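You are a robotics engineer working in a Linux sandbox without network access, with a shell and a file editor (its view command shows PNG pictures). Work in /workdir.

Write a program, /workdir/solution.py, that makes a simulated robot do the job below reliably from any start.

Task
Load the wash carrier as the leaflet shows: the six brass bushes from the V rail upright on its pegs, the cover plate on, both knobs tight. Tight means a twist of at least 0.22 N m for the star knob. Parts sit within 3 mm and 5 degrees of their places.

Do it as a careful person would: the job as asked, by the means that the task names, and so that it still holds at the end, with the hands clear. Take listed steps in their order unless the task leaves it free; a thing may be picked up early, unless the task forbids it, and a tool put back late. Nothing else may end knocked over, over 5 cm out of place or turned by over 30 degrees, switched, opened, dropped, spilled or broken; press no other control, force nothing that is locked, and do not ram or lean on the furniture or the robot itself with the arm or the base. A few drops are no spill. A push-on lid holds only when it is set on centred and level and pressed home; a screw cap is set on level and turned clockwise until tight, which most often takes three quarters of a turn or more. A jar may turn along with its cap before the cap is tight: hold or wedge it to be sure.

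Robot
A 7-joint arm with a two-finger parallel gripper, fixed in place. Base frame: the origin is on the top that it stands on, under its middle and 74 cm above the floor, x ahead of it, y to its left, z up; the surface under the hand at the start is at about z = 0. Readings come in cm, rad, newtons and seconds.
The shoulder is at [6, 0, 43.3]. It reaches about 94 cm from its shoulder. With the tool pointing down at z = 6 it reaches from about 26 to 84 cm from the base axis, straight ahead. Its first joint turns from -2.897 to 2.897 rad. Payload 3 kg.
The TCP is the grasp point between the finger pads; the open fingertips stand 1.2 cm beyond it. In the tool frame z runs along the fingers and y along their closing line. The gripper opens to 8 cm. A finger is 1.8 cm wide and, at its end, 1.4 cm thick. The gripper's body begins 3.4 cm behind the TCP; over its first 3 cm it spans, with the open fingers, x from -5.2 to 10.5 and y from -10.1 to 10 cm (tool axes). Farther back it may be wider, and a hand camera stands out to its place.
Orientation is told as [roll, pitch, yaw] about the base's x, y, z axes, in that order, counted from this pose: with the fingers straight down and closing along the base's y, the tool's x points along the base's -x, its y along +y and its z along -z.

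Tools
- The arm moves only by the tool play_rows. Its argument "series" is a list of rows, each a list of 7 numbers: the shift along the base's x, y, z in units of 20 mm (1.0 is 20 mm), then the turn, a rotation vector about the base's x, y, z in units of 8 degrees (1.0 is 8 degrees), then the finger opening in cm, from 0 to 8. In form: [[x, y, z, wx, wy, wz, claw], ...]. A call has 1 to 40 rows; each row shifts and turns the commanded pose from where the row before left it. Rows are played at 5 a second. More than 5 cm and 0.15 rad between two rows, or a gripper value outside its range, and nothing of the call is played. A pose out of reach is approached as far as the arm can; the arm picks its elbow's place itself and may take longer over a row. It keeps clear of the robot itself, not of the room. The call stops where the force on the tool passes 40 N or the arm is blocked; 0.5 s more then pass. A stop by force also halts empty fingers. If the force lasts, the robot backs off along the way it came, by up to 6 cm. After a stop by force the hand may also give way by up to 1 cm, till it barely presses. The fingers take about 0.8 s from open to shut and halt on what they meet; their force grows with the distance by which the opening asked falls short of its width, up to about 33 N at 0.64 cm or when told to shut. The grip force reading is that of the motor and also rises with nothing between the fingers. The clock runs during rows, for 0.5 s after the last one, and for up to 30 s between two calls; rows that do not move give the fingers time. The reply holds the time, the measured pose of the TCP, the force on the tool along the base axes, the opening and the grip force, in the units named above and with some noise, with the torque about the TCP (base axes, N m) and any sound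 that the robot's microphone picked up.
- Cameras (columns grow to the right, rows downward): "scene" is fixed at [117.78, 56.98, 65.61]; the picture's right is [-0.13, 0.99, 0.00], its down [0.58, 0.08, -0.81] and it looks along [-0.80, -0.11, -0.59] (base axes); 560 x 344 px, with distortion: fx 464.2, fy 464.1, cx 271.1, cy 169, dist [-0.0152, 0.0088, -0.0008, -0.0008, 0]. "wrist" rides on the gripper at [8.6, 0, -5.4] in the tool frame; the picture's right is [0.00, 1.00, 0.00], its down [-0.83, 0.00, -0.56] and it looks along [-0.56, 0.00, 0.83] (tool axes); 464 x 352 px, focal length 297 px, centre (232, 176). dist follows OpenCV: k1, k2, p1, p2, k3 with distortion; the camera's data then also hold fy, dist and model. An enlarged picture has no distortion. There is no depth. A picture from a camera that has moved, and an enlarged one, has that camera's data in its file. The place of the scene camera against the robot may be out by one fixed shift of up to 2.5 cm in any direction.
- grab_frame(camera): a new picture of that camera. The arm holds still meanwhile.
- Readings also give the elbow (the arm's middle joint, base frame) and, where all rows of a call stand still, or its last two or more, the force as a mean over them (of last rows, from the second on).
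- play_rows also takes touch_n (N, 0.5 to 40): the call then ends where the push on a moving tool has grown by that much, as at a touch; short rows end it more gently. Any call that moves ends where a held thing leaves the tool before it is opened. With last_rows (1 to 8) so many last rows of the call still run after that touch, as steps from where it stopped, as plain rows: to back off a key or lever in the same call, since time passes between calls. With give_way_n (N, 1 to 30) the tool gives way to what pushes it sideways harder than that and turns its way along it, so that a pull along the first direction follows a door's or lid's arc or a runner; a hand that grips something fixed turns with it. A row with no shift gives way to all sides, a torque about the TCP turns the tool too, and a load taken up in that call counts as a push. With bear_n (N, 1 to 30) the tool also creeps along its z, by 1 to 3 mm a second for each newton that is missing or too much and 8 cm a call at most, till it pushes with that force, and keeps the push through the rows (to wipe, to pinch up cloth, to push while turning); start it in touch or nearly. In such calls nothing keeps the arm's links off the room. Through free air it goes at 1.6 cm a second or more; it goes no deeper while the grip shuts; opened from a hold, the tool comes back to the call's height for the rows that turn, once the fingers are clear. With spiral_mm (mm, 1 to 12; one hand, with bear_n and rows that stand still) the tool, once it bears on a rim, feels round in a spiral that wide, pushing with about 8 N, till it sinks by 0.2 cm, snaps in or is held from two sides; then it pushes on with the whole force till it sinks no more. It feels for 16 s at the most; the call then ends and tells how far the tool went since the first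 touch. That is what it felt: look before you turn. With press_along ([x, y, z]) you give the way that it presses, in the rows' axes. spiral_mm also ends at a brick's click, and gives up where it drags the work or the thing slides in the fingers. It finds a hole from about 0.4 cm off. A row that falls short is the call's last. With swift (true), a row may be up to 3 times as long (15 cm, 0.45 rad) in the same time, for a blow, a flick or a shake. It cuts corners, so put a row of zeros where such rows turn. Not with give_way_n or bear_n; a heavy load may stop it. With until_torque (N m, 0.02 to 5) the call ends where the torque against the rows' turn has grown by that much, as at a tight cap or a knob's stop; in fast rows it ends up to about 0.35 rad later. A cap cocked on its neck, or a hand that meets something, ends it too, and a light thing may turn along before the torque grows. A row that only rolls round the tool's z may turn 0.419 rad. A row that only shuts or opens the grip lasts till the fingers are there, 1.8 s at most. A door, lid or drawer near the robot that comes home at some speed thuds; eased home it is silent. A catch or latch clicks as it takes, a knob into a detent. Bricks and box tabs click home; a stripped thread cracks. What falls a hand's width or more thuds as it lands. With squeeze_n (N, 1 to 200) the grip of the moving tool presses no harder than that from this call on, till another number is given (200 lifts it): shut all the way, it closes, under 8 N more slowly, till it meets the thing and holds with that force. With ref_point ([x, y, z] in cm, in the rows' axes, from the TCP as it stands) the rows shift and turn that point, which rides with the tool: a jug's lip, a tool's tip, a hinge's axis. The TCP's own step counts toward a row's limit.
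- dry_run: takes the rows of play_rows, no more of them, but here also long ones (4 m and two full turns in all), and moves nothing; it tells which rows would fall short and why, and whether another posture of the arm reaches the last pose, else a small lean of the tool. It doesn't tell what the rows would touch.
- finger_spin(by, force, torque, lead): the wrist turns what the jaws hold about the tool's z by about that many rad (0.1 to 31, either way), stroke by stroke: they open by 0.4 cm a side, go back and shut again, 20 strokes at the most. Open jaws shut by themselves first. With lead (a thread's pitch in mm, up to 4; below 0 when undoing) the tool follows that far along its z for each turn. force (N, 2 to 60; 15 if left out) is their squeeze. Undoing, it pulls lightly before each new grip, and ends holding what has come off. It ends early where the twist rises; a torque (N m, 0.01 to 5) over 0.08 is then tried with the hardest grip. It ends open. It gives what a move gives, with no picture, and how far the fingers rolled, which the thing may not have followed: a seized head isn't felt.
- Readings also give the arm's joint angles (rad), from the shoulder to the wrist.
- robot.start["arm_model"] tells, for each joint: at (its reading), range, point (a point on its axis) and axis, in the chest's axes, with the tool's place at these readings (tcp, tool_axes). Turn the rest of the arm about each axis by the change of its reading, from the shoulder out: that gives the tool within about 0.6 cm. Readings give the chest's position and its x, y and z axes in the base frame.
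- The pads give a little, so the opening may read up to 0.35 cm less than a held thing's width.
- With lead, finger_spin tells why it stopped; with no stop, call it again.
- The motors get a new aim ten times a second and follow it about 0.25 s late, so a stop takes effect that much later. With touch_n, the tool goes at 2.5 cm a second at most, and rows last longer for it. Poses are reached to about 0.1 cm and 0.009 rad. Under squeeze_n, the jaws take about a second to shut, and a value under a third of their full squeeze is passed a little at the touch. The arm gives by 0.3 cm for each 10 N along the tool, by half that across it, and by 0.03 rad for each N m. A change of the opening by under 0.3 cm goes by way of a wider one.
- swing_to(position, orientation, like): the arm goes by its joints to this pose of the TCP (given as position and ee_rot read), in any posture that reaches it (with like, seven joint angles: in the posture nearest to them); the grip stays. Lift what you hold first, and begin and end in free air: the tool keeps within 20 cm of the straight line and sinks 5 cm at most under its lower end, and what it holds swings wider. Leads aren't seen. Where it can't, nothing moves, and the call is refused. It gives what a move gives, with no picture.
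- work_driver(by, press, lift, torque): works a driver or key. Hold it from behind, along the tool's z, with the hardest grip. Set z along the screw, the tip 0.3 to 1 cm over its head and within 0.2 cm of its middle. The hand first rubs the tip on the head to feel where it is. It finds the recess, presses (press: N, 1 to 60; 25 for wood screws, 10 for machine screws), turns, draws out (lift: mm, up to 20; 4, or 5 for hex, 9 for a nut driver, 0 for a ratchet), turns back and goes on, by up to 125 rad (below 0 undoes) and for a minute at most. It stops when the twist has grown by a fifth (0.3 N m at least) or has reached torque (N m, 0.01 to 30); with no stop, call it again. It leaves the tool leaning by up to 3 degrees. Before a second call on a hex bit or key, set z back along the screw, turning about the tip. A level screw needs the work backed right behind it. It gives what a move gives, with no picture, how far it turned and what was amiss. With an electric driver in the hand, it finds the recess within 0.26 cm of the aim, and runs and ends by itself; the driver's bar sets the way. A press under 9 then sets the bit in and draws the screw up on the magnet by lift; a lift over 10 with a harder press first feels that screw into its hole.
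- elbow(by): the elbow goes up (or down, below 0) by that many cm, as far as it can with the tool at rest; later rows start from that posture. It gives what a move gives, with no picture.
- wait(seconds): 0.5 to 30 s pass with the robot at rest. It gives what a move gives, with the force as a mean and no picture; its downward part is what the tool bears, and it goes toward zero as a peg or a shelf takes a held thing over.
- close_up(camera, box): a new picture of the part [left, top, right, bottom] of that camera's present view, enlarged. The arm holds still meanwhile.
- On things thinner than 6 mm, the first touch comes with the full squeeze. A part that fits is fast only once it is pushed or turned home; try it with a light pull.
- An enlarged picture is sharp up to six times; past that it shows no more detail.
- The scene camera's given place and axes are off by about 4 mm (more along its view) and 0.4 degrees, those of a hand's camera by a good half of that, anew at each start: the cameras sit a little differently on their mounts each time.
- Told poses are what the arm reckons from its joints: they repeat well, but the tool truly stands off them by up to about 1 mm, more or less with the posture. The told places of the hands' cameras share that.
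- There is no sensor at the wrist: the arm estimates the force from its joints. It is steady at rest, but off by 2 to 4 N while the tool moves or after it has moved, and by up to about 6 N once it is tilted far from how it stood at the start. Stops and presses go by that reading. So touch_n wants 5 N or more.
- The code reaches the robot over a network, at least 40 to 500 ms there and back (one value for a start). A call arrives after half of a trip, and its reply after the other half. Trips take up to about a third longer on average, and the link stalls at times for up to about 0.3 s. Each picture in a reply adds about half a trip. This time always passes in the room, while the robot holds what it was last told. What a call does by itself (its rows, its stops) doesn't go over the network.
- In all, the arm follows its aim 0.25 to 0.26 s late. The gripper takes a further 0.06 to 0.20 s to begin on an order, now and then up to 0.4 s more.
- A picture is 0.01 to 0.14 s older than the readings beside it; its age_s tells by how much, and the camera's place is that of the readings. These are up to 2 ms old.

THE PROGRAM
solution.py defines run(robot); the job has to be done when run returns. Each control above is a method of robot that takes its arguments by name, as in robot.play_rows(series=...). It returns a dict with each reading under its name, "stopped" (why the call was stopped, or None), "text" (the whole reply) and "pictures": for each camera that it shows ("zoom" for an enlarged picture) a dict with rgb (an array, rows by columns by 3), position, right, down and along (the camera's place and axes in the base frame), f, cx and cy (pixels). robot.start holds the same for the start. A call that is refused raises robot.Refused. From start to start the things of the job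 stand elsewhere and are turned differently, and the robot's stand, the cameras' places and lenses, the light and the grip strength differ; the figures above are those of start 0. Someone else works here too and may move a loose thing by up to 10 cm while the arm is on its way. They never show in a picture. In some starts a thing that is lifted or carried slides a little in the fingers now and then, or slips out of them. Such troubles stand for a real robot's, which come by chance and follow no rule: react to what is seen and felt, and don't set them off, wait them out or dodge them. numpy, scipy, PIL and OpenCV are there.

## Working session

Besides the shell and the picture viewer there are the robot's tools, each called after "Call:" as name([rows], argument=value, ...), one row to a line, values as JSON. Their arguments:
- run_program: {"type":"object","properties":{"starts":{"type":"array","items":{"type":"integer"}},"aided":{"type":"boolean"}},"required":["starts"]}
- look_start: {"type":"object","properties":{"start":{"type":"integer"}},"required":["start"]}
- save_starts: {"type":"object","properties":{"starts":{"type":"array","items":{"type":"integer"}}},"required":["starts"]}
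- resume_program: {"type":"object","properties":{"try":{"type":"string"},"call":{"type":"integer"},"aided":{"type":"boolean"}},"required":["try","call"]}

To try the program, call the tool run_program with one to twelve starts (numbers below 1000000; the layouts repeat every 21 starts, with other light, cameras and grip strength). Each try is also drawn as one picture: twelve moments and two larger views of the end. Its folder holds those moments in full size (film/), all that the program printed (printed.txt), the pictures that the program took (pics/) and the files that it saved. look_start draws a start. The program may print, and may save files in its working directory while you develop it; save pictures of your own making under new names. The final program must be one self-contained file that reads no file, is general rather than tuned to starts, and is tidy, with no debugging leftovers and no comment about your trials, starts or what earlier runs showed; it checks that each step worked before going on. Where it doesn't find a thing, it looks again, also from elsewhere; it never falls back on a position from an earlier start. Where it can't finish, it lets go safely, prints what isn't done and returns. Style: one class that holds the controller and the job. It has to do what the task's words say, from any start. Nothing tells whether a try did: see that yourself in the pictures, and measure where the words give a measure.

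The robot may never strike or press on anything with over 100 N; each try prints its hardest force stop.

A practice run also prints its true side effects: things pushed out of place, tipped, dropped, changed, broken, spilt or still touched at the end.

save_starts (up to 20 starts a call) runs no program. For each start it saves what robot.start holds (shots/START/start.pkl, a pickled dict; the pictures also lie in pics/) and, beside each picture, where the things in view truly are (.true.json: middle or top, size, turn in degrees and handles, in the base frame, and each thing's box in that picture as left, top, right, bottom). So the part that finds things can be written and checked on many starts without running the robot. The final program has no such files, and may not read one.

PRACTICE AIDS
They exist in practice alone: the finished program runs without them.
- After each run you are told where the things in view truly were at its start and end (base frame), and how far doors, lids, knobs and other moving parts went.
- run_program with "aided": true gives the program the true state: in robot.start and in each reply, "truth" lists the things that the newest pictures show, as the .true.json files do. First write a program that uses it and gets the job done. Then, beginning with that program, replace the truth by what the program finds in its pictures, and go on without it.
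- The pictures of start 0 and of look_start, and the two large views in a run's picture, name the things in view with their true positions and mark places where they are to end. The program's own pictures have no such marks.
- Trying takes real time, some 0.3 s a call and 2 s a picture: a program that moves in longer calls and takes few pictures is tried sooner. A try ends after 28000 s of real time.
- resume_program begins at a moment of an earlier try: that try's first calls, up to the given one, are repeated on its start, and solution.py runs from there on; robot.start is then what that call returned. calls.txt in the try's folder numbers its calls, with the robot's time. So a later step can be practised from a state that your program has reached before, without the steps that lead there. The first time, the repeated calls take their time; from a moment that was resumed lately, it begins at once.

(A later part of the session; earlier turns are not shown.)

```bash
cd /workdir && ls && cat dev.sh build.sh && cat src/00_head.py
```

```text
build.sh
dev.sh
dev_main.py
fake.py
kin.py
lay.py
lg.py
log.txt
meas.py
mont.py
off.py
old
pics
runs
scn.py
shots
solution.py
src
start0
tmp
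cd /workdir; sh build.sh src/00_head.py src/10_arm.py src/20_vision.py src/30_find.py src/4*.py src/dev_tail.py
cd /workdir; cat "$@" > solution.py; python -c "import solution"
"""Loads the wash carrier: six bushes upright on its pegs, the cover plate on, both star knobs tight.

Lengths are in cm and angles in rad. A pose is a 4 x 4 matrix in the robot's base frame.
"""
import functools
import itertools

import cv2
import numpy as np
from scipy import ndimage
from scipy.optimize import least_squares
from scipy.spatial.transform import Rotation

UP = np.array([0.0, 0.0, 1.0])
TOOL_DOWN = np.diag([-1.0, 1.0, -1.0])
DEG = np.pi / 180

BUSH_RADIUS, BUSH_BORE, BUSH_LENGTH, BUSH_PITCH, BUSH_CHAMFER = 2.72, 2.02, 6.7, 7.6, 0.13
RAIL_AXIS_HEIGHT, RAIL_HALF_LENGTH, WALL_DISTANCE = 5.95, 24.2, 42.0
CARRIER_HALF, CARRIER_TOP = (15.5, 8.0), 1.4
PEGS = np.array([[x, y] for y in (4.3, -4.3) for x in (-8.6, 0.0, 8.6)])
PEG_TOP, PEG_RADIUS = 3.6, 2.0
STUDS = np.array([[-13.9, 0.0], [13.9, 0.0]])
STUD_TOP, STUD_RADIUS, THREAD_PITCH_MM = 10.3, 0.4, 1.25
COVER_HALF, COVER_THICKNESS, COVER_HOLE = (15.54, 7.335), 0.74, 1.46
COVER_SEAT = CARRIER_TOP + BUSH_LENGTH
HANDLE_HALF, HANDLE_MIDDLE, HANDLE_TOP = (4.8, 0.8), 3.7, 4.4
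KNOB_RADIUS, KNOB_HOLE, KNOB_HEIGHT, KNOB_PROFILE = 1.9, 0.41, 2.2, (1.9, 1.68, 1.42, 1.68)
LEAFLET_HALF_WIDTH, LEAFLET_LENGTH, LEAFLET_LEAN = 21.0, 30.6, 30 * DEG

TOUCH, LONGEST_STRETCH = 13.0, 71.2
WIDTH = {'bush': 5.35, 'cover': 1.6, 'knob': 3.3}
OPENING = {'bush': 7.5, 'cover': 4.5, 'knob': 5.6}
GRIP_HEIGHT = {'bush': BUSH_LENGTH - 1.3, 'cover': HANDLE_MIDDLE, 'knob': 1.75}
BODY = {'bush': (BUSH_RADIUS, -BUSH_LENGTH / 2, BUSH_LENGTH / 2), 'knob': (KNOB_RADIUS, 0.0, KNOB_HEIGHT)}

MAT_COLOUR = np.array([83.0, 110.0, 92.0], np.float32)
CELL = 0.5
CHART = np.stack(np.meshgrid(np.arange(-50, 125, CELL), np.arange(-115, 115, CELL), 0.0, indexing='ij'), -1)[:, :, 0]


def turn(axis, angle):
    """The rotation matrix for an angle about an axis."""
    return Rotation.from_rotvec(unit(axis) * angle).as_matrix()


def unit(vector):
    vector = np.asarray(vector, float)
    return vector / np.linalg.norm(vector, axis=-1, keepdims=True)


def pose(position=(0, 0, 0), rotation=np.eye(3)):
    result = np.eye(4)
    result[:3, :3], result[:3, 3] = rotation, position
    return result


def flat(x, y, yaw, z=0.0):
    """The pose of something that stands level."""
    return pose((x, y, z), turn(UP, yaw))


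def tool_pose(position, heading, lean=0.0, roll=0.0):
    """A tool pose: fingers leaning toward `heading`, the camera behind them, rolled about that direction."""
    return pose(position, turn(UP, heading) @ turn((1, 0, 0), roll) @ turn((0, 1, 0), -lean) @ TOOL_DOWN)


def level(frame, z=0.0):
    """The level pose at a frame's place and heading."""
    return flat(*frame[:2, 3], yaw_of(frame), z)


def lying(x, y, yaw, z):
    """The pose of a bush whose axis, its z, lies level along a heading."""
    return flat(x, y, yaw, z) @ pose(rotation=np.array([[0.0, 0, 1], [1, 0, 0], [0, 1, 0]]))


def shifted(frame, by):
    return pose(frame[:3, 3] + by, frame[:3, :3])


def place(frame, points):
    """Points given in a frame, in the axes that the frame is given in."""
    return np.asarray(points, float) @ frame[:3, :3].T + frame[:3, 3]


def inverse(frame):
    return pose(-frame[:3, :3].T @ frame[:3, 3], frame[:3, :3].T)


def yaw_of(frame):
    return np.arctan2(frame[1, 0], frame[0, 0])


def wrap(angle, period=2 * np.pi):
    return (angle + period / 2) % period - period / 2


def tilt_of(frame):
    return np.arccos(np.clip(frame[2, 2], -1, 1))


def between(start, end, share):
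    """The pose at a share of the straight way between two poses."""
    way = Rotation.from_matrix(end[:3, :3] @ start[:3, :3].T).as_rotvec()
    return pose(start[:3, 3] + share * (end[:3, 3] - start[:3, 3]),
                Rotation.from_rotvec(way * share).as_matrix() @ start[:3, :3])


def apart(start, end):
    """The distance and the angle between two poses."""
    return (np.linalg.norm(end[:3, 3] - start[:3, 3]),
            Rotation.from_matrix(end[:3, :3] @ start[:3, :3].T).magnitude())


def shell(low, high, step=0.7):
    """Points on the surface of a box."""
    axes = [np.linspace(a, b, max(2, int(np.ceil((b - a) / step)) + 1)) for a, b in zip(low, high)]
    grid = np.stack(np.meshgrid(*axes, indexing='ij'), -1).reshape(-1, 3)
    return grid[(np.isclose(grid, low) | np.isclose(grid, high)).any(1)]


def ring(radius, z=0.0, count=24, centre=(0, 0)):
    angles = np.arange(count) * 2 * np.pi / count
    return np.c_[centre[0] + radius * np.cos(angles), centre[1] + radius * np.sin(angles), np.full(count, z)]


def block(frame, low, high):
    """A box as a solid: its pose, its half sizes and the radius that rounds its outline."""
    low, high = np.array(low, float), np.array(high, float)
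    return frame @ pose((low + high) / 2), (high - low) / 2, 0.0


def post(frame, centre, radius, bottom, top):
    """A cylinder along a frame's z as a solid."""
    return frame @ pose((*centre, (bottom + top) / 2)), np.array([0, 0, (top - bottom) / 2]), radius


def corners_of(solid):
    """Points whose convex hull holds a solid."""
    frame, half, radius = solid
    return place(frame, (shell(-half, half, 999)[:, None] + ring(radius * 1.08, 0, 8)).reshape(-1, 3))


def distance_to(solids, points):
    """The distance of each point from the nearest solid; below zero inside one."""
    nearest = np.full(points.shape[:-1], 99.0, np.float32)
    points = points.astype(np.float32)
    for frame, half, radius in solids:
        frame = frame.astype(np.float32)
        beyond = np.abs((points - frame[:3, 3]) @ frame[:3, :3]) - half.astype(np.float32)
        x, y, z = beyond[..., 0], beyond[..., 1], beyond[..., 2]
        side = np.hypot(np.maximum(x, 0), np.maximum(y, 0)) + np.minimum(np.maximum(x, y), 0) - np.float32(radius)
        nearest = np.minimum(nearest, np.hypot(np.maximum(side, 0), np.maximum(z, 0))
                             + np.minimum(np.maximum(side, z), 0))
    return nearest


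def circle_edge(radius, z, centre=(0, 0), count=32, hole=False):
    """Edge points round a circle; each row holds a point, the edge's direction and the way out of the material."""
    outward = ring(1.0, 0.0, count)
    return np.c_[ring(radius, z, count, centre), np.cross(UP, outward), -outward if hole else outward]


def polygon_edge(corners, z, step, trim):
    """Edge points along a polygon whose corners run anticlockwise."""
    corners = np.c_[corners, np.full(len(corners), z)]
    rows = []
    for a, b in zip(corners, np.roll(corners, -1, 0)):
        along = unit(b - a)
        points = np.linspace(a + trim * along, b - trim * along, max(2, int(np.linalg.norm(b - a) / step)))
        rows.append(np.c_[points, np.tile(np.r_[along, np.cross(along, UP)], (len(points), 1))])
    return np.vstack(rows)


def rectangle(half):
    return np.array([[-1, -1], [1, -1], [1, 1], [-1, 1]]) * half


def nudge(values):
    """The small motion for a shift and a rotation vector."""
    return pose(values[:3], Rotation.from_rotvec(values[3:6]).as_matrix())


def spread(frame, *steps):
    """Poses about a frame: all combinations of the shifts along and the turns about its axes."""
    steps = steps + ((0.0,),) * (6 - len(steps))
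    values = np.stack(np.meshgrid(*steps, indexing='ij'), -1).reshape(-1, 6)
    motions = np.tile(np.eye(4), (len(values), 1, 1))
    motions[:, :3, :3], motions[:, :3, 3] = Rotation.from_rotvec(values[:, 3:]).as_matrix(), values[:, :3]
    return frame @ motions


def span(reach, step):
    """Evenly spaced values from -reach to reach."""
    return np.linspace(-reach, reach, 2 * int(round(reach / step)) + 1)


def ramp(values, low, high):
    return np.clip((values - low) / (high - low), 0, 1)


def whiteness(rgb):
    return np.minimum(rgb[..., 0], rgb[..., 2])


def blueness(rgb):
    return rgb[..., 2] - rgb[..., 0]


def goldness(rgb):
    return 2 * rgb[..., 0] - rgb[..., 2]


def darkness(rgb):
    return -3 * rgb[..., 1]


def greenness(rgb):
    return (rgb[..., 1] - (rgb[..., 0] + rgb[..., 2]) / 2) / (rgb[..., 1] + 10)


def colour_classes(rgb):
    """For each kind of surface, how much each pixel looks like it, from 0 to 1."""
    rgb = cv2.GaussianBlur(rgb, (0, 0), 0.8)
    red, green, blue = np.moveaxis(rgb, 2, 0)
    tint, greenish = (red - blue) / (np.maximum(red, blue) + 10), ramp(greenness(rgb), 0.07, 0.13)
    neutral = ramp(np.abs(tint), 0.24, 0.16)
    return {'mat': greenish * ramp(np.abs(tint + 0.09), 0.25, 0.17) * ramp(green, 45, 65),
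            'white': (1 - greenish) * neutral * ramp(whiteness(rgb), 105, 130),
            'dark': (1 - greenish) * neutral * ramp(green, 135, 115),
            'blue': ramp(-tint, 0.28, 0.4) * ramp(blue, 60, 90),
            'brass': ramp(tint, 0.06, 0.16) * ramp(red, 85, 115) * ramp(red - green, -25, -10)}


SURFACE = {'cover': shell((*np.negative(COVER_HALF), 0), (*COVER_HALF, COVER_THICKNESS), 1.5),
           **{name: np.vstack([ring(radius, z, 12) for z in np.linspace(bottom, top, 4)])
              for name, (radius, bottom, top) in BODY.items()}}
```

```bash
cd /workdir && cat src/10_arm.py
```

```text
class CarrierLoader:
    """The controller and the job."""

    def __init__(self, robot):
        self.robot = robot
        self.load_arm_model(robot.start)
        self.opening = 8.0
        self.holding, self.held, self.load = None, None, np.zeros((0, 3))
        self.note(robot.start)
        self.gain, self.mount, self.calibrated = np.ones(3, np.float32), np.eye(4), False
        self.view = self.as_view(robot.start['pictures']['wrist'])
        self.camera_on_tool = inverse(self.tool) @ self.view['told']
        self.rail = self.carrier = self.cover = self.leaflet = None
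        self.bushes, self.knobs, self.clutter, self.false_knobs = [], [], None, []
        self.mat, self.good_places = np.zeros(CHART.shape[:2], bool), []
        self.filled, self.cover_on, self.knobs_on, self.tight = [], False, [], []

    # ------------------------------------------------------------------ the arm's model

    def load_arm_model(self, start):
        model = start['arm_model']
        chest = pose(start['chest position'], np.array(start['chest axes']).T)
        self.model_angles = np.array(model['at'])
        self.low, self.high = np.array(model['range']).T
        self.joint_points = place(chest, model['point'])
        self.joint_axes = unit(np.array(model['axis']) @ chest[:3, :3].T)
        self.model_tool = chest @ pose(model['tcp'], Rotation.from_matrix(np.array(model['tool_axes']).T).as_matrix())
        self.shoulder = self.joint_points[0]
        self.wrist_on_tool = place(inverse(self.model_tool), self.joint_points[4])
        camera = pose((9.4, 0, -6.8), turn((0, 1, 0), -34 * DEG))
        self.hand_body = np.vstack([
            shell((-1.9, -10.1, -5.0), (1.9, 10.1, -3.4)), shell((-2.8, -10.2, -11.5), (2.8, 10.2, -6.5), 1.5),
            shell((-5.3, -2.2, -8.3), (-2.9, 2.2, -4.4)), place(camera, shell((-1.3,) * 3, (1.3,) * 3)),
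            np.linspace((3, 0, -9), (8, 0, -7), 6), shell((-4.3, -9.3, -15.5), (4.3, 0, -11.5), 2.0),
            ring(4.6, -11.4, 16)])

    def chain(self, postures):
        """For each posture: the tool's pose, a point on each joint's axis, and the axes."""
        count = len(postures)
        rotation, offset = np.tile(np.eye(3), (count, 1, 1)), np.zeros((count, 3))
        points, axes = np.empty((count, 7, 3)), np.empty((count, 7, 3))
        for joint, (point, axis) in enumerate(zip(self.joint_points, self.joint_axes)):
            points[:, joint], axes[:, joint] = rotation @ point + offset, rotation @ axis
            angle = (postures[:, joint] - self.model_angles[joint])[:, None, None]
            cross = np.cross(np.eye(3), axis)
            rotation = rotation @ (np.eye(3) + np.sin(angle) * cross + (1 - np.cos(angle)) * (cross @ cross))
            offset = points[:, joint] - rotation @ point
        moved = np.tile(np.eye(4), (count, 1, 1))
        moved[:, :3, :3], moved[:, :3, 3] = rotation, offset
        return moved @ self.model_tool, points, axes

    def solve(self, targets, seeds, rounds=40, relax=True):
        """Postures for the target poses, each found from its seed, and which of them get there."""
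        postures = np.array(seeds, float)
        middle, half = (self.high + self.low) / 2, (self.high - self.low) / 2
        for step in range(rounds + 1):
            tools, points, axes = self.chain(postures)
            error = np.c_[(targets[:, :3, 3] - tools[:, :3, 3]) / 30,
                          Rotation.from_matrix(targets[:, :3, :3] @ tools[:, :3, :3].transpose(0, 2, 1)).as_rotvec()]
            if step == rounds:
                return postures, np.abs(error).max(1) < 1e-3
            rates = np.concatenate([np.cross(axes, tools[:, None, :3, 3] - points) / 30, axes], 2)
            spread = rates @ np.linalg.inv(rates.transpose(0, 2, 1) @ rates + 2e-3 * np.eye(6))
            change = (spread @ error[..., None])[..., 0]
            if relax and step < rounds - 8:
                wish = -np.sign(postures - middle) * np.maximum(np.abs(postures - middle) - (half - 0.45), 0)
                wish[:, 2] -= 0.15 * postures[:, 2]
                change += wish - (spread @ (rates.transpose(0, 2, 1) @ wish[..., None]))[..., 0]
            change *= np.minimum(1, 0.4 / (np.abs(change).max(1, keepdims=True) + 1e-9))
            postures = np.clip(postures + change, self.low + 0.03, self.high - 0.03)

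    def seeds(self, target):
        """Some postures from which to look for a way to reach a pose."""
        offset = target[:3, 3] - self.shoulder
        bearing = np.arctan2(offset[1], offset[0])
        twist = wrap(bearing - np.arctan2(-target[0, 1], target[1, 1]) + 0.8) - 0.8
        reach = np.clip((np.hypot(*offset[:2]) - 30) / 50, 0, 1)
        plain = np.array([bearing, 0.2 + reach, 0, 2.6 - 1.6 * reach, 0, 0.6, twist])
        found = [self.joints, plain]
        for side in (-1, 1):
            for roll in (1.3, 2.4):
                seed = plain + side * np.array([-0.3, 0, 0.3, 0, roll, 0, 0])
                seed[6] = wrap(twist - side * roll + 0.8) - 0.8
                found.append(seed)
        return np.clip(found, self.low + 0.2, self.high - 0.2)

    # ------------------------------------------------------------------ clearances

    def solids(self, without=()):
        """All that the hand has to keep clear of, but for the things named.

        The 'bush' and the 'knob' are those that are next in turn: the first of their lists.
        """
        base = pose()
        found = []
        if 'stand' not in without:
            found += [block(base, (-22, -13.5, 7), (15, 23.5, 10)), post(base, (0, 0), 11.5, 0, 7),
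                      post(base, self.shoulder[:2], 8.0, 10, 50), post(base, (-18, 16), 5, 10, 110),
                      block(base, (-10, -10, 10), (8, 10, 20))]
        if 'table' not in without:
            found.append(block(base, (-200, -200, -50), (200, 200, 0)))
            if self.rail is not None:
                found.append(block(self.rail, (-200, WALL_DISTANCE, 0), (200, 200, 200)))
        if 'clutter' not in without:
            found += self.clutter or []
        if self.rail is not None and 'rail' not in without:
            found += [block(self.rail, (-RAIL_HALF_LENGTH, -4, 0), (RAIL_HALF_LENGTH, 4, 1.0)),
                      block(self.rail, (-RAIL_HALF_LENGTH, -2.35, 0), (RAIL_HALF_LENGTH, 2.35, 4.2))]
            found += [block(self.rail, (end - 0.3, -2, 0), (end + 0.3, 2, 4.55)) for end in (-23.9, 23.9)]
        if self.leaflet is not None:
            board = self.leaflet @ pose(rotation=turn((1, 0, 0), -LEAFLET_LEAN))
            found.append(block(board, (-LEAFLET_HALF_WIDTH, 0, 0), (LEAFLET_HALF_WIDTH, 4, LEAFLET_LENGTH)))
            found.append(block(self.leaflet, (-LEAFLET_HALF_WIDTH, 9, 0), (LEAFLET_HALF_WIDTH, 19.5, 15)))
        if self.carrier is not None and 'carrier' not in without:
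            found.append(block(self.carrier, (*np.negative(CARRIER_HALF), 0), (*CARRIER_HALF, CARRIER_TOP)))
            if 'pegs' not in without:
                found += [post(self.carrier, peg, PEG_RADIUS, 0, PEG_TOP) for peg in PEGS]
        if self.carrier is not None and 'loaded' not in without:
            found += [post(self.carrier, PEGS[peg], BUSH_RADIUS, CARRIER_TOP, COVER_SEAT) for peg in self.filled]
        if self.carrier is not None and 'studs' not in without:
            found += [post(self.carrier, stud, STUD_RADIUS + 0.2, CARRIER_TOP, STUD_TOP) for stud in STUDS]
            found += [post(self.carrier, STUDS[stud], KNOB_RADIUS, COVER_SEAT, STUD_TOP + 1) for stud in self.knobs_on]
        if self.cover is not None and self.holding != 'cover':
            if 'plate' not in without:
                found.append(block(self.cover, (*np.negative(COVER_HALF), 0), (*COVER_HALF, COVER_THICKNESS)))
            if 'handle' not in without:
                found.append(block(self.cover, (*np.negative(HANDLE_HALF), 0), (*HANDLE_HALF, HANDLE_TOP)))
        found += [post(bush, (0, 0), BUSH_RADIUS, -BUSH_LENGTH / 2, BUSH_LENGTH / 2)
                  for bush in self.bushes['bush' in without:]]
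        found += [post(knob, (0, 0), KNOB_RADIUS, 0, KNOB_HEIGHT) for knob in self.knobs['knob' in without:]]
        return found

    @staticmethod
    def fingers(opening):
        half = opening / 2
        one = np.vstack([shell((-0.95, half, -0.6), (0.95, half + 1.45, 1.2), 0.5),
                         shell((-1.0, half + 0.8, -1.6), (1.0, half + 2.0, -0.6)),
                         shell((-1.05, half + 1.2, -3.4), (1.05, half + 2.6, -1.9))])
        return np.vstack([one, one * (1, -1, 1)])

    def room(self, tools, points, solids):
        """For each tool pose, the least distance between points that ride with the tool and the solids."""
        tools = np.asarray(tools)
        reach = np.linalg.norm(points, axis=1).max() + 4
        near = [solid for solid in solids if distance_to([solid], tools[:, :3, 3]).min() < reach]
        return np.concatenate([
            distance_to(near, points @ part[:, :3, :3].transpose(0, 2, 1) + part[:, None, :3, 3]).min(1)
            for part in np.array_split(tools, len(tools) // 50 + 1)])

    def arm_room(self, postures, solids):
        """For each posture, the least distance between the arm's links and the solids or the upper arm."""
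        tools, points, axes = self.chain(postures)
        elbow, wrist, tcp, along = points[:, 3], points[:, 4], tools[:, :3, 3], tools[:, :3, 2]
        balls = np.stack([elbow, (elbow + wrist) / 2, wrist, wrist + 5 * axes[:, 5], wrist - 5 * axes[:, 5],
                          tcp - 15 * along, tcp - 20 * along, tcp - 25 * along], 1)
        radii = np.array([8, 6.5, 6, 5, 5, 4.6, 4.8, 4.8])
        outer = (distance_to(solids, balls) - radii).min(1)
        upper = self.shoulder + np.linspace(0, 0.7, 5)[:, None, None] * (points[:, 2] - self.shoulder)
        inner = np.linalg.norm(balls[None, :, 2:] - upper[:, :, None], axis=3) - radii[2:] - 6.5
        return np.minimum(outer, inner.min((0, 2)))

    def stretch(self, tools):
        """For each tool pose, how far from the shoulder the wrist has to be."""
        along = tools[..., :3, 2]
        way = self.shoulder - tools[..., :3, 3] - self.wrist_on_tool[2] * along
        aside = np.linalg.norm(np.cross(way, along), axis=-1) - np.hypot(*self.wrist_on_tool[:2])
        return np.hypot(aside, (way * along).sum(-1))

    def strain(self, postures):
        """A cost for postures near the joints' ends or full stretch, with the elbow aside or the wrist turned over."""
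        margin = np.minimum(postures - self.low, self.high - postures)
        return (12 * (np.maximum(0.35 - margin, 0) ** 2).sum(1) + 0.4 * postures[:, 2] ** 2
                + 3 * np.maximum(0.9 - postures[:, 3], 0) + 5 * np.maximum(0.25 - postures[:, 5], 0)
                + 1.5 * np.maximum(np.abs(postures[:, 4]) - 1.6, 0))

    # ------------------------------------------------------------------ planning

    def plans(self, options, opening, without=(), load=None, least=0.15, keep=60):
        """The options that the arm can carry out, the best first.

        An option is a dict with its 'cost' and its 'poses': the first is where the arm swings to, the others follow
        in straight lines. Each plan gains 'posture' (at the first pose) and 'room'.
        """
        if not options:
            return []
        solids, all_solids = self.solids(without), self.solids({'bush', 'knob'}.intersection(without))
        ways = np.array([[between(a, b, share) for a, b in zip(option['poses'], option['poses'][1:])
                          for share in (0.0, 0.45, 0.75)] + [option['poses'][-1]] for option in options])
        count, length = ways.shape[:2]
        tips = self.fingers(opening) if load is None else np.vstack([self.fingers(opening), load])
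        tip_room = self.room(ways.reshape(-1, 4, 4), tips, solids).reshape(count, length).min(1)
        body_room = self.room(ways[:, -1], self.hand_body, all_solids)
        good = np.flatnonzero(np.minimum(tip_room, body_room) > least)
        if len(good):
            body_room[good] = self.room(ways[good].reshape(-1, 4, 4), self.hand_body,
                                        all_solids).reshape(-1, length).min(1)
        room = np.minimum(tip_room, body_room)
        costs = (np.array([option['cost'] for option in options]) + 4 * np.maximum(0.8 - tip_room, 0)
                 + 3 * np.maximum(1.2 - body_room, 0))
        order = [index for index in np.argsort(costs) if room[index] > least]
        found = []
        for first in range(0, len(order), keep):
            batch = order[first:first + keep]
            seeds = np.array([self.seeds(ways[index, -1]) for index in batch])
            owner = np.repeat(batch, seeds.shape[1])
            postures, reached = self.solve(ways[owner, -1], seeds.reshape(-1, 7))
            owner, postures = owner[reached], postures[reached]
            strain = np.zeros(len(owner))
            for step in range(length - 1, -1, -1):
                if not len(owner):
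                    break
                postures, reached = self.solve(ways[owner, step], postures, 10, relax=False)
                clear = self.arm_room(postures, all_solids)
                strain = np.maximum(strain, self.strain(postures) + 0.7 * np.maximum(4 - clear, 0))
                reached &= clear > 1.0
                owner, postures, strain = owner[reached], postures[reached], strain[reached]
            total = costs[owner] + strain + 0.25 * np.linalg.norm(postures - self.joints, axis=1)
            for index in set(owner):
                best = np.flatnonzero(owner == index)[total[owner == index].argmin()]
                found.append({**options[index], 'posture': postures[best], 'room': room[index], 'cost': total[best]})
            if found and first + keep < len(order):
                if min(plan['cost'] for plan in found) < costs[order[first + keep]] + 1:
                    break
        return sorted(found, key=lambda plan: plan['cost'])

    def swing_is_clear(self, start, end, solids, points, tight_ends):
        """Whether the arm can go from one posture to another by its joints.

        The ends that are marked as tight may lie nearer to things than the rest of the way.
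        """
        postures = np.linspace(start, end, int(np.abs(end - start).max() / 0.05) + 4)
        tools = self.chain(postures)[0]
        ends = tools[[0, -1], :3, 3]
        distances = np.linalg.norm(tools[:, None, :3, 3] - np.linspace(*ends, 30), axis=2)
        if distances.min(1).max() > 17 or tools[:, 2, 3].min() < ends[:, 2].min() - 4:
            return False
        for room, wanted in ((self.arm_room(postures, solids), 2.0), (self.room(tools, points, solids), 3.0)):
            for index in np.array([0, -1])[list(tight_ends)]:
                wanted = np.minimum(wanted, room[index] - 0.3 + 0.08 * distances[:, index])
            if (room < wanted).any():
                return False
        return True

    def route(self, goal):
        """The postures by way of which the arm gets to a posture, or None."""
        solids = self.solids()
        points = np.vstack([self.hand_body[::3], self.fingers(self.opening)[::3], self.load])
        if self.swing_is_clear(self.joints, goal, solids, points, (True, True)):
            return [goal]
        ends = np.array([self.joints, goal])
        stops = []
        for posture, tool in zip([*ends, ends.mean(0)], self.chain(np.vstack([ends, ends.mean(0)]))[0]):
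            outward = unit((tool[:3, 3] - self.shoulder) * (1, 1, 0))
            radius = np.hypot(*(tool[:3, 3] - self.shoulder)[:2])
            for rise in (0, 6, 13, 22):
                target = shifted(tool, UP * rise + outward * np.clip(50 - radius, -rise, rise))
                stop, reached = self.solve(target[None], posture[None], 20, relax=False)
                if reached[0] and self.arm_room(stop, solids)[0] > 2:
                    stops.append(stop[0])
            bearing = np.arctan2(outward[1], outward[0])
            twist = np.clip(posture[4] + posture[6], self.low[6] + 0.2, self.high[6] - 0.2)
            stops += [np.array([bearing, -0.1, 0, 2.2, *wrist])
                      for wrist in ((0, 1.0, posture[6]), (0, 0.3, twist), posture[4:] * (1, 0.3, 1))]
        nodes = [self.joints, goal, *stops]
        queue, done = [(0.0, [0])], set()
        while queue:
            queue.sort(key=lambda item: item[0] + np.abs(nodes[item[1][-1]] - goal).max())
            cost, way = queue.pop(0)
            last = way[-1]
            if last in done or (last and not self.swing_is_clear(nodes[way[-2]], nodes[last], solids, points,
                                                                 (way[-2] == 0, last == 1))):
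                continue
            if last == 1:
                return [nodes[index] for index in way[1:]]
            done.add(last)
            queue += [(cost + 0.6 + np.abs(nodes[last] - node).max(), way + [index])
                      for index, node in enumerate(nodes) if index not in done]
        return None

    # ------------------------------------------------------------------ moving

    def note(self, reply):
        """Takes over the readings of a reply."""
        self.reply = reply
        self.tool = pose(reply['position'], Rotation.from_euler('xyz', reply['ee_rot']).as_matrix() @ TOOL_DOWN)
        self.joints = np.array(reply['joint angles'])
        self.gap = reply['finger_gap']
        self.force = np.array(reply['wrist_force'])
        self.stopped = reply['stopped']
        if self.holding and self.gap < 0.6 * WIDTH[self.holding]:
            lost, self.holding, self.held, self.load = self.holding, None, None, np.zeros((0, 3))
            raise RuntimeError(f'the {lost} slipped out of the fingers')

    def swing(self, goal):
        """Swings to a posture through free air, by rows where the robot won't swing; tells whether it got there."""
        for stop in self.route(goal) or []:
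            way = self.chain(np.linspace(self.joints, stop, int(np.abs(stop - self.joints).max() / 0.4) + 3))[0]
            angles = Rotation.from_matrix(way[-1, :3, :3] @ TOOL_DOWN).as_euler('xyz')
            try:
                self.note(self.robot.swing_to(position=way[-1, :3, 3].tolist(), orientation=angles.tolist(),
                                              like=stop.tolist()))
            except self.robot.Refused:
                if not self.in_reach(way[1:]):
                    return False
                self.move(*way[1:], speed=15.0)
            self.need(not self.stopped, f'a swing was stopped ({self.stopped})')
        distance, angle = apart(self.tool, self.chain(goal[None])[0][0])
        return distance < 1.0 and angle < 0.05

    def in_reach(self, poses):
        """Whether the robot agrees to go through the poses from where it stands."""
        return 'would fall short' not in self.robot.dry_run(series=self.rows(poses, 25.0, 1.5)[:40])['text']

    def rows(self, poses, speed=10.0, spin=0.55):
        """Rows that lead through poses in straight lines, at a speed in cm/s and a rate of turn in rad/s."""
        rows, last = [], self.tool
        for target in poses:
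            distance, angle = apart(last, target)
            count = int(np.ceil(5 * max(distance / speed, angle / spin, 0.01)))
            shift = (target[:3, 3] - last[:3, 3]) / 2
            twist = Rotation.from_matrix(target[:3, :3] @ last[:3, :3].T).as_rotvec() / (8 * DEG)
            shares = np.r_[0.4, np.ones(count - 1), 0.6] if count > 1 else np.ones(1)
            rows += [[*(shift * share).tolist(), *(twist * share).tolist(), self.opening]
                     for share in shares / shares.sum()]
            last = target
        return rows

    def play(self, rows, **options):
        """Plays rows; tells whether all of them ran."""
        for first in range(0, len(rows), 40):
            self.note(self.robot.play_rows(series=rows[first:first + 40], **options))
            if self.stopped:
                return False
        return True

    def move(self, *poses, speed=10.0, spin=0.55, **options):
        """Moves in straight lines; tells whether the tool got to the last pose."""
        ran = self.play(self.rows(poses, speed, spin), **options)
        distance, angle = apart(self.tool, poses[-1])
        return ran and distance < 0.5 and angle < 0.04

    def grip(self, opening, **options):
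        self.opening = float(opening)
        self.play([[0.0] * 6 + [self.opening]], **options)

    def go(self, plans, tries=6):
        """Swings to the first plan's start from which the robot agrees to do the rest; gives that plan or None."""
        for plan in plans[:tries]:
            if self.swing(plan['posture']) and (len(plan['poses']) == 1 or self.in_reach(plan['poses'][1:])):
                return plan
        return None

    @staticmethod
    def need(condition, setback):
        """Ends the present step with a setback unless the condition holds."""
        if not condition:
            raise RuntimeError(setback)
```

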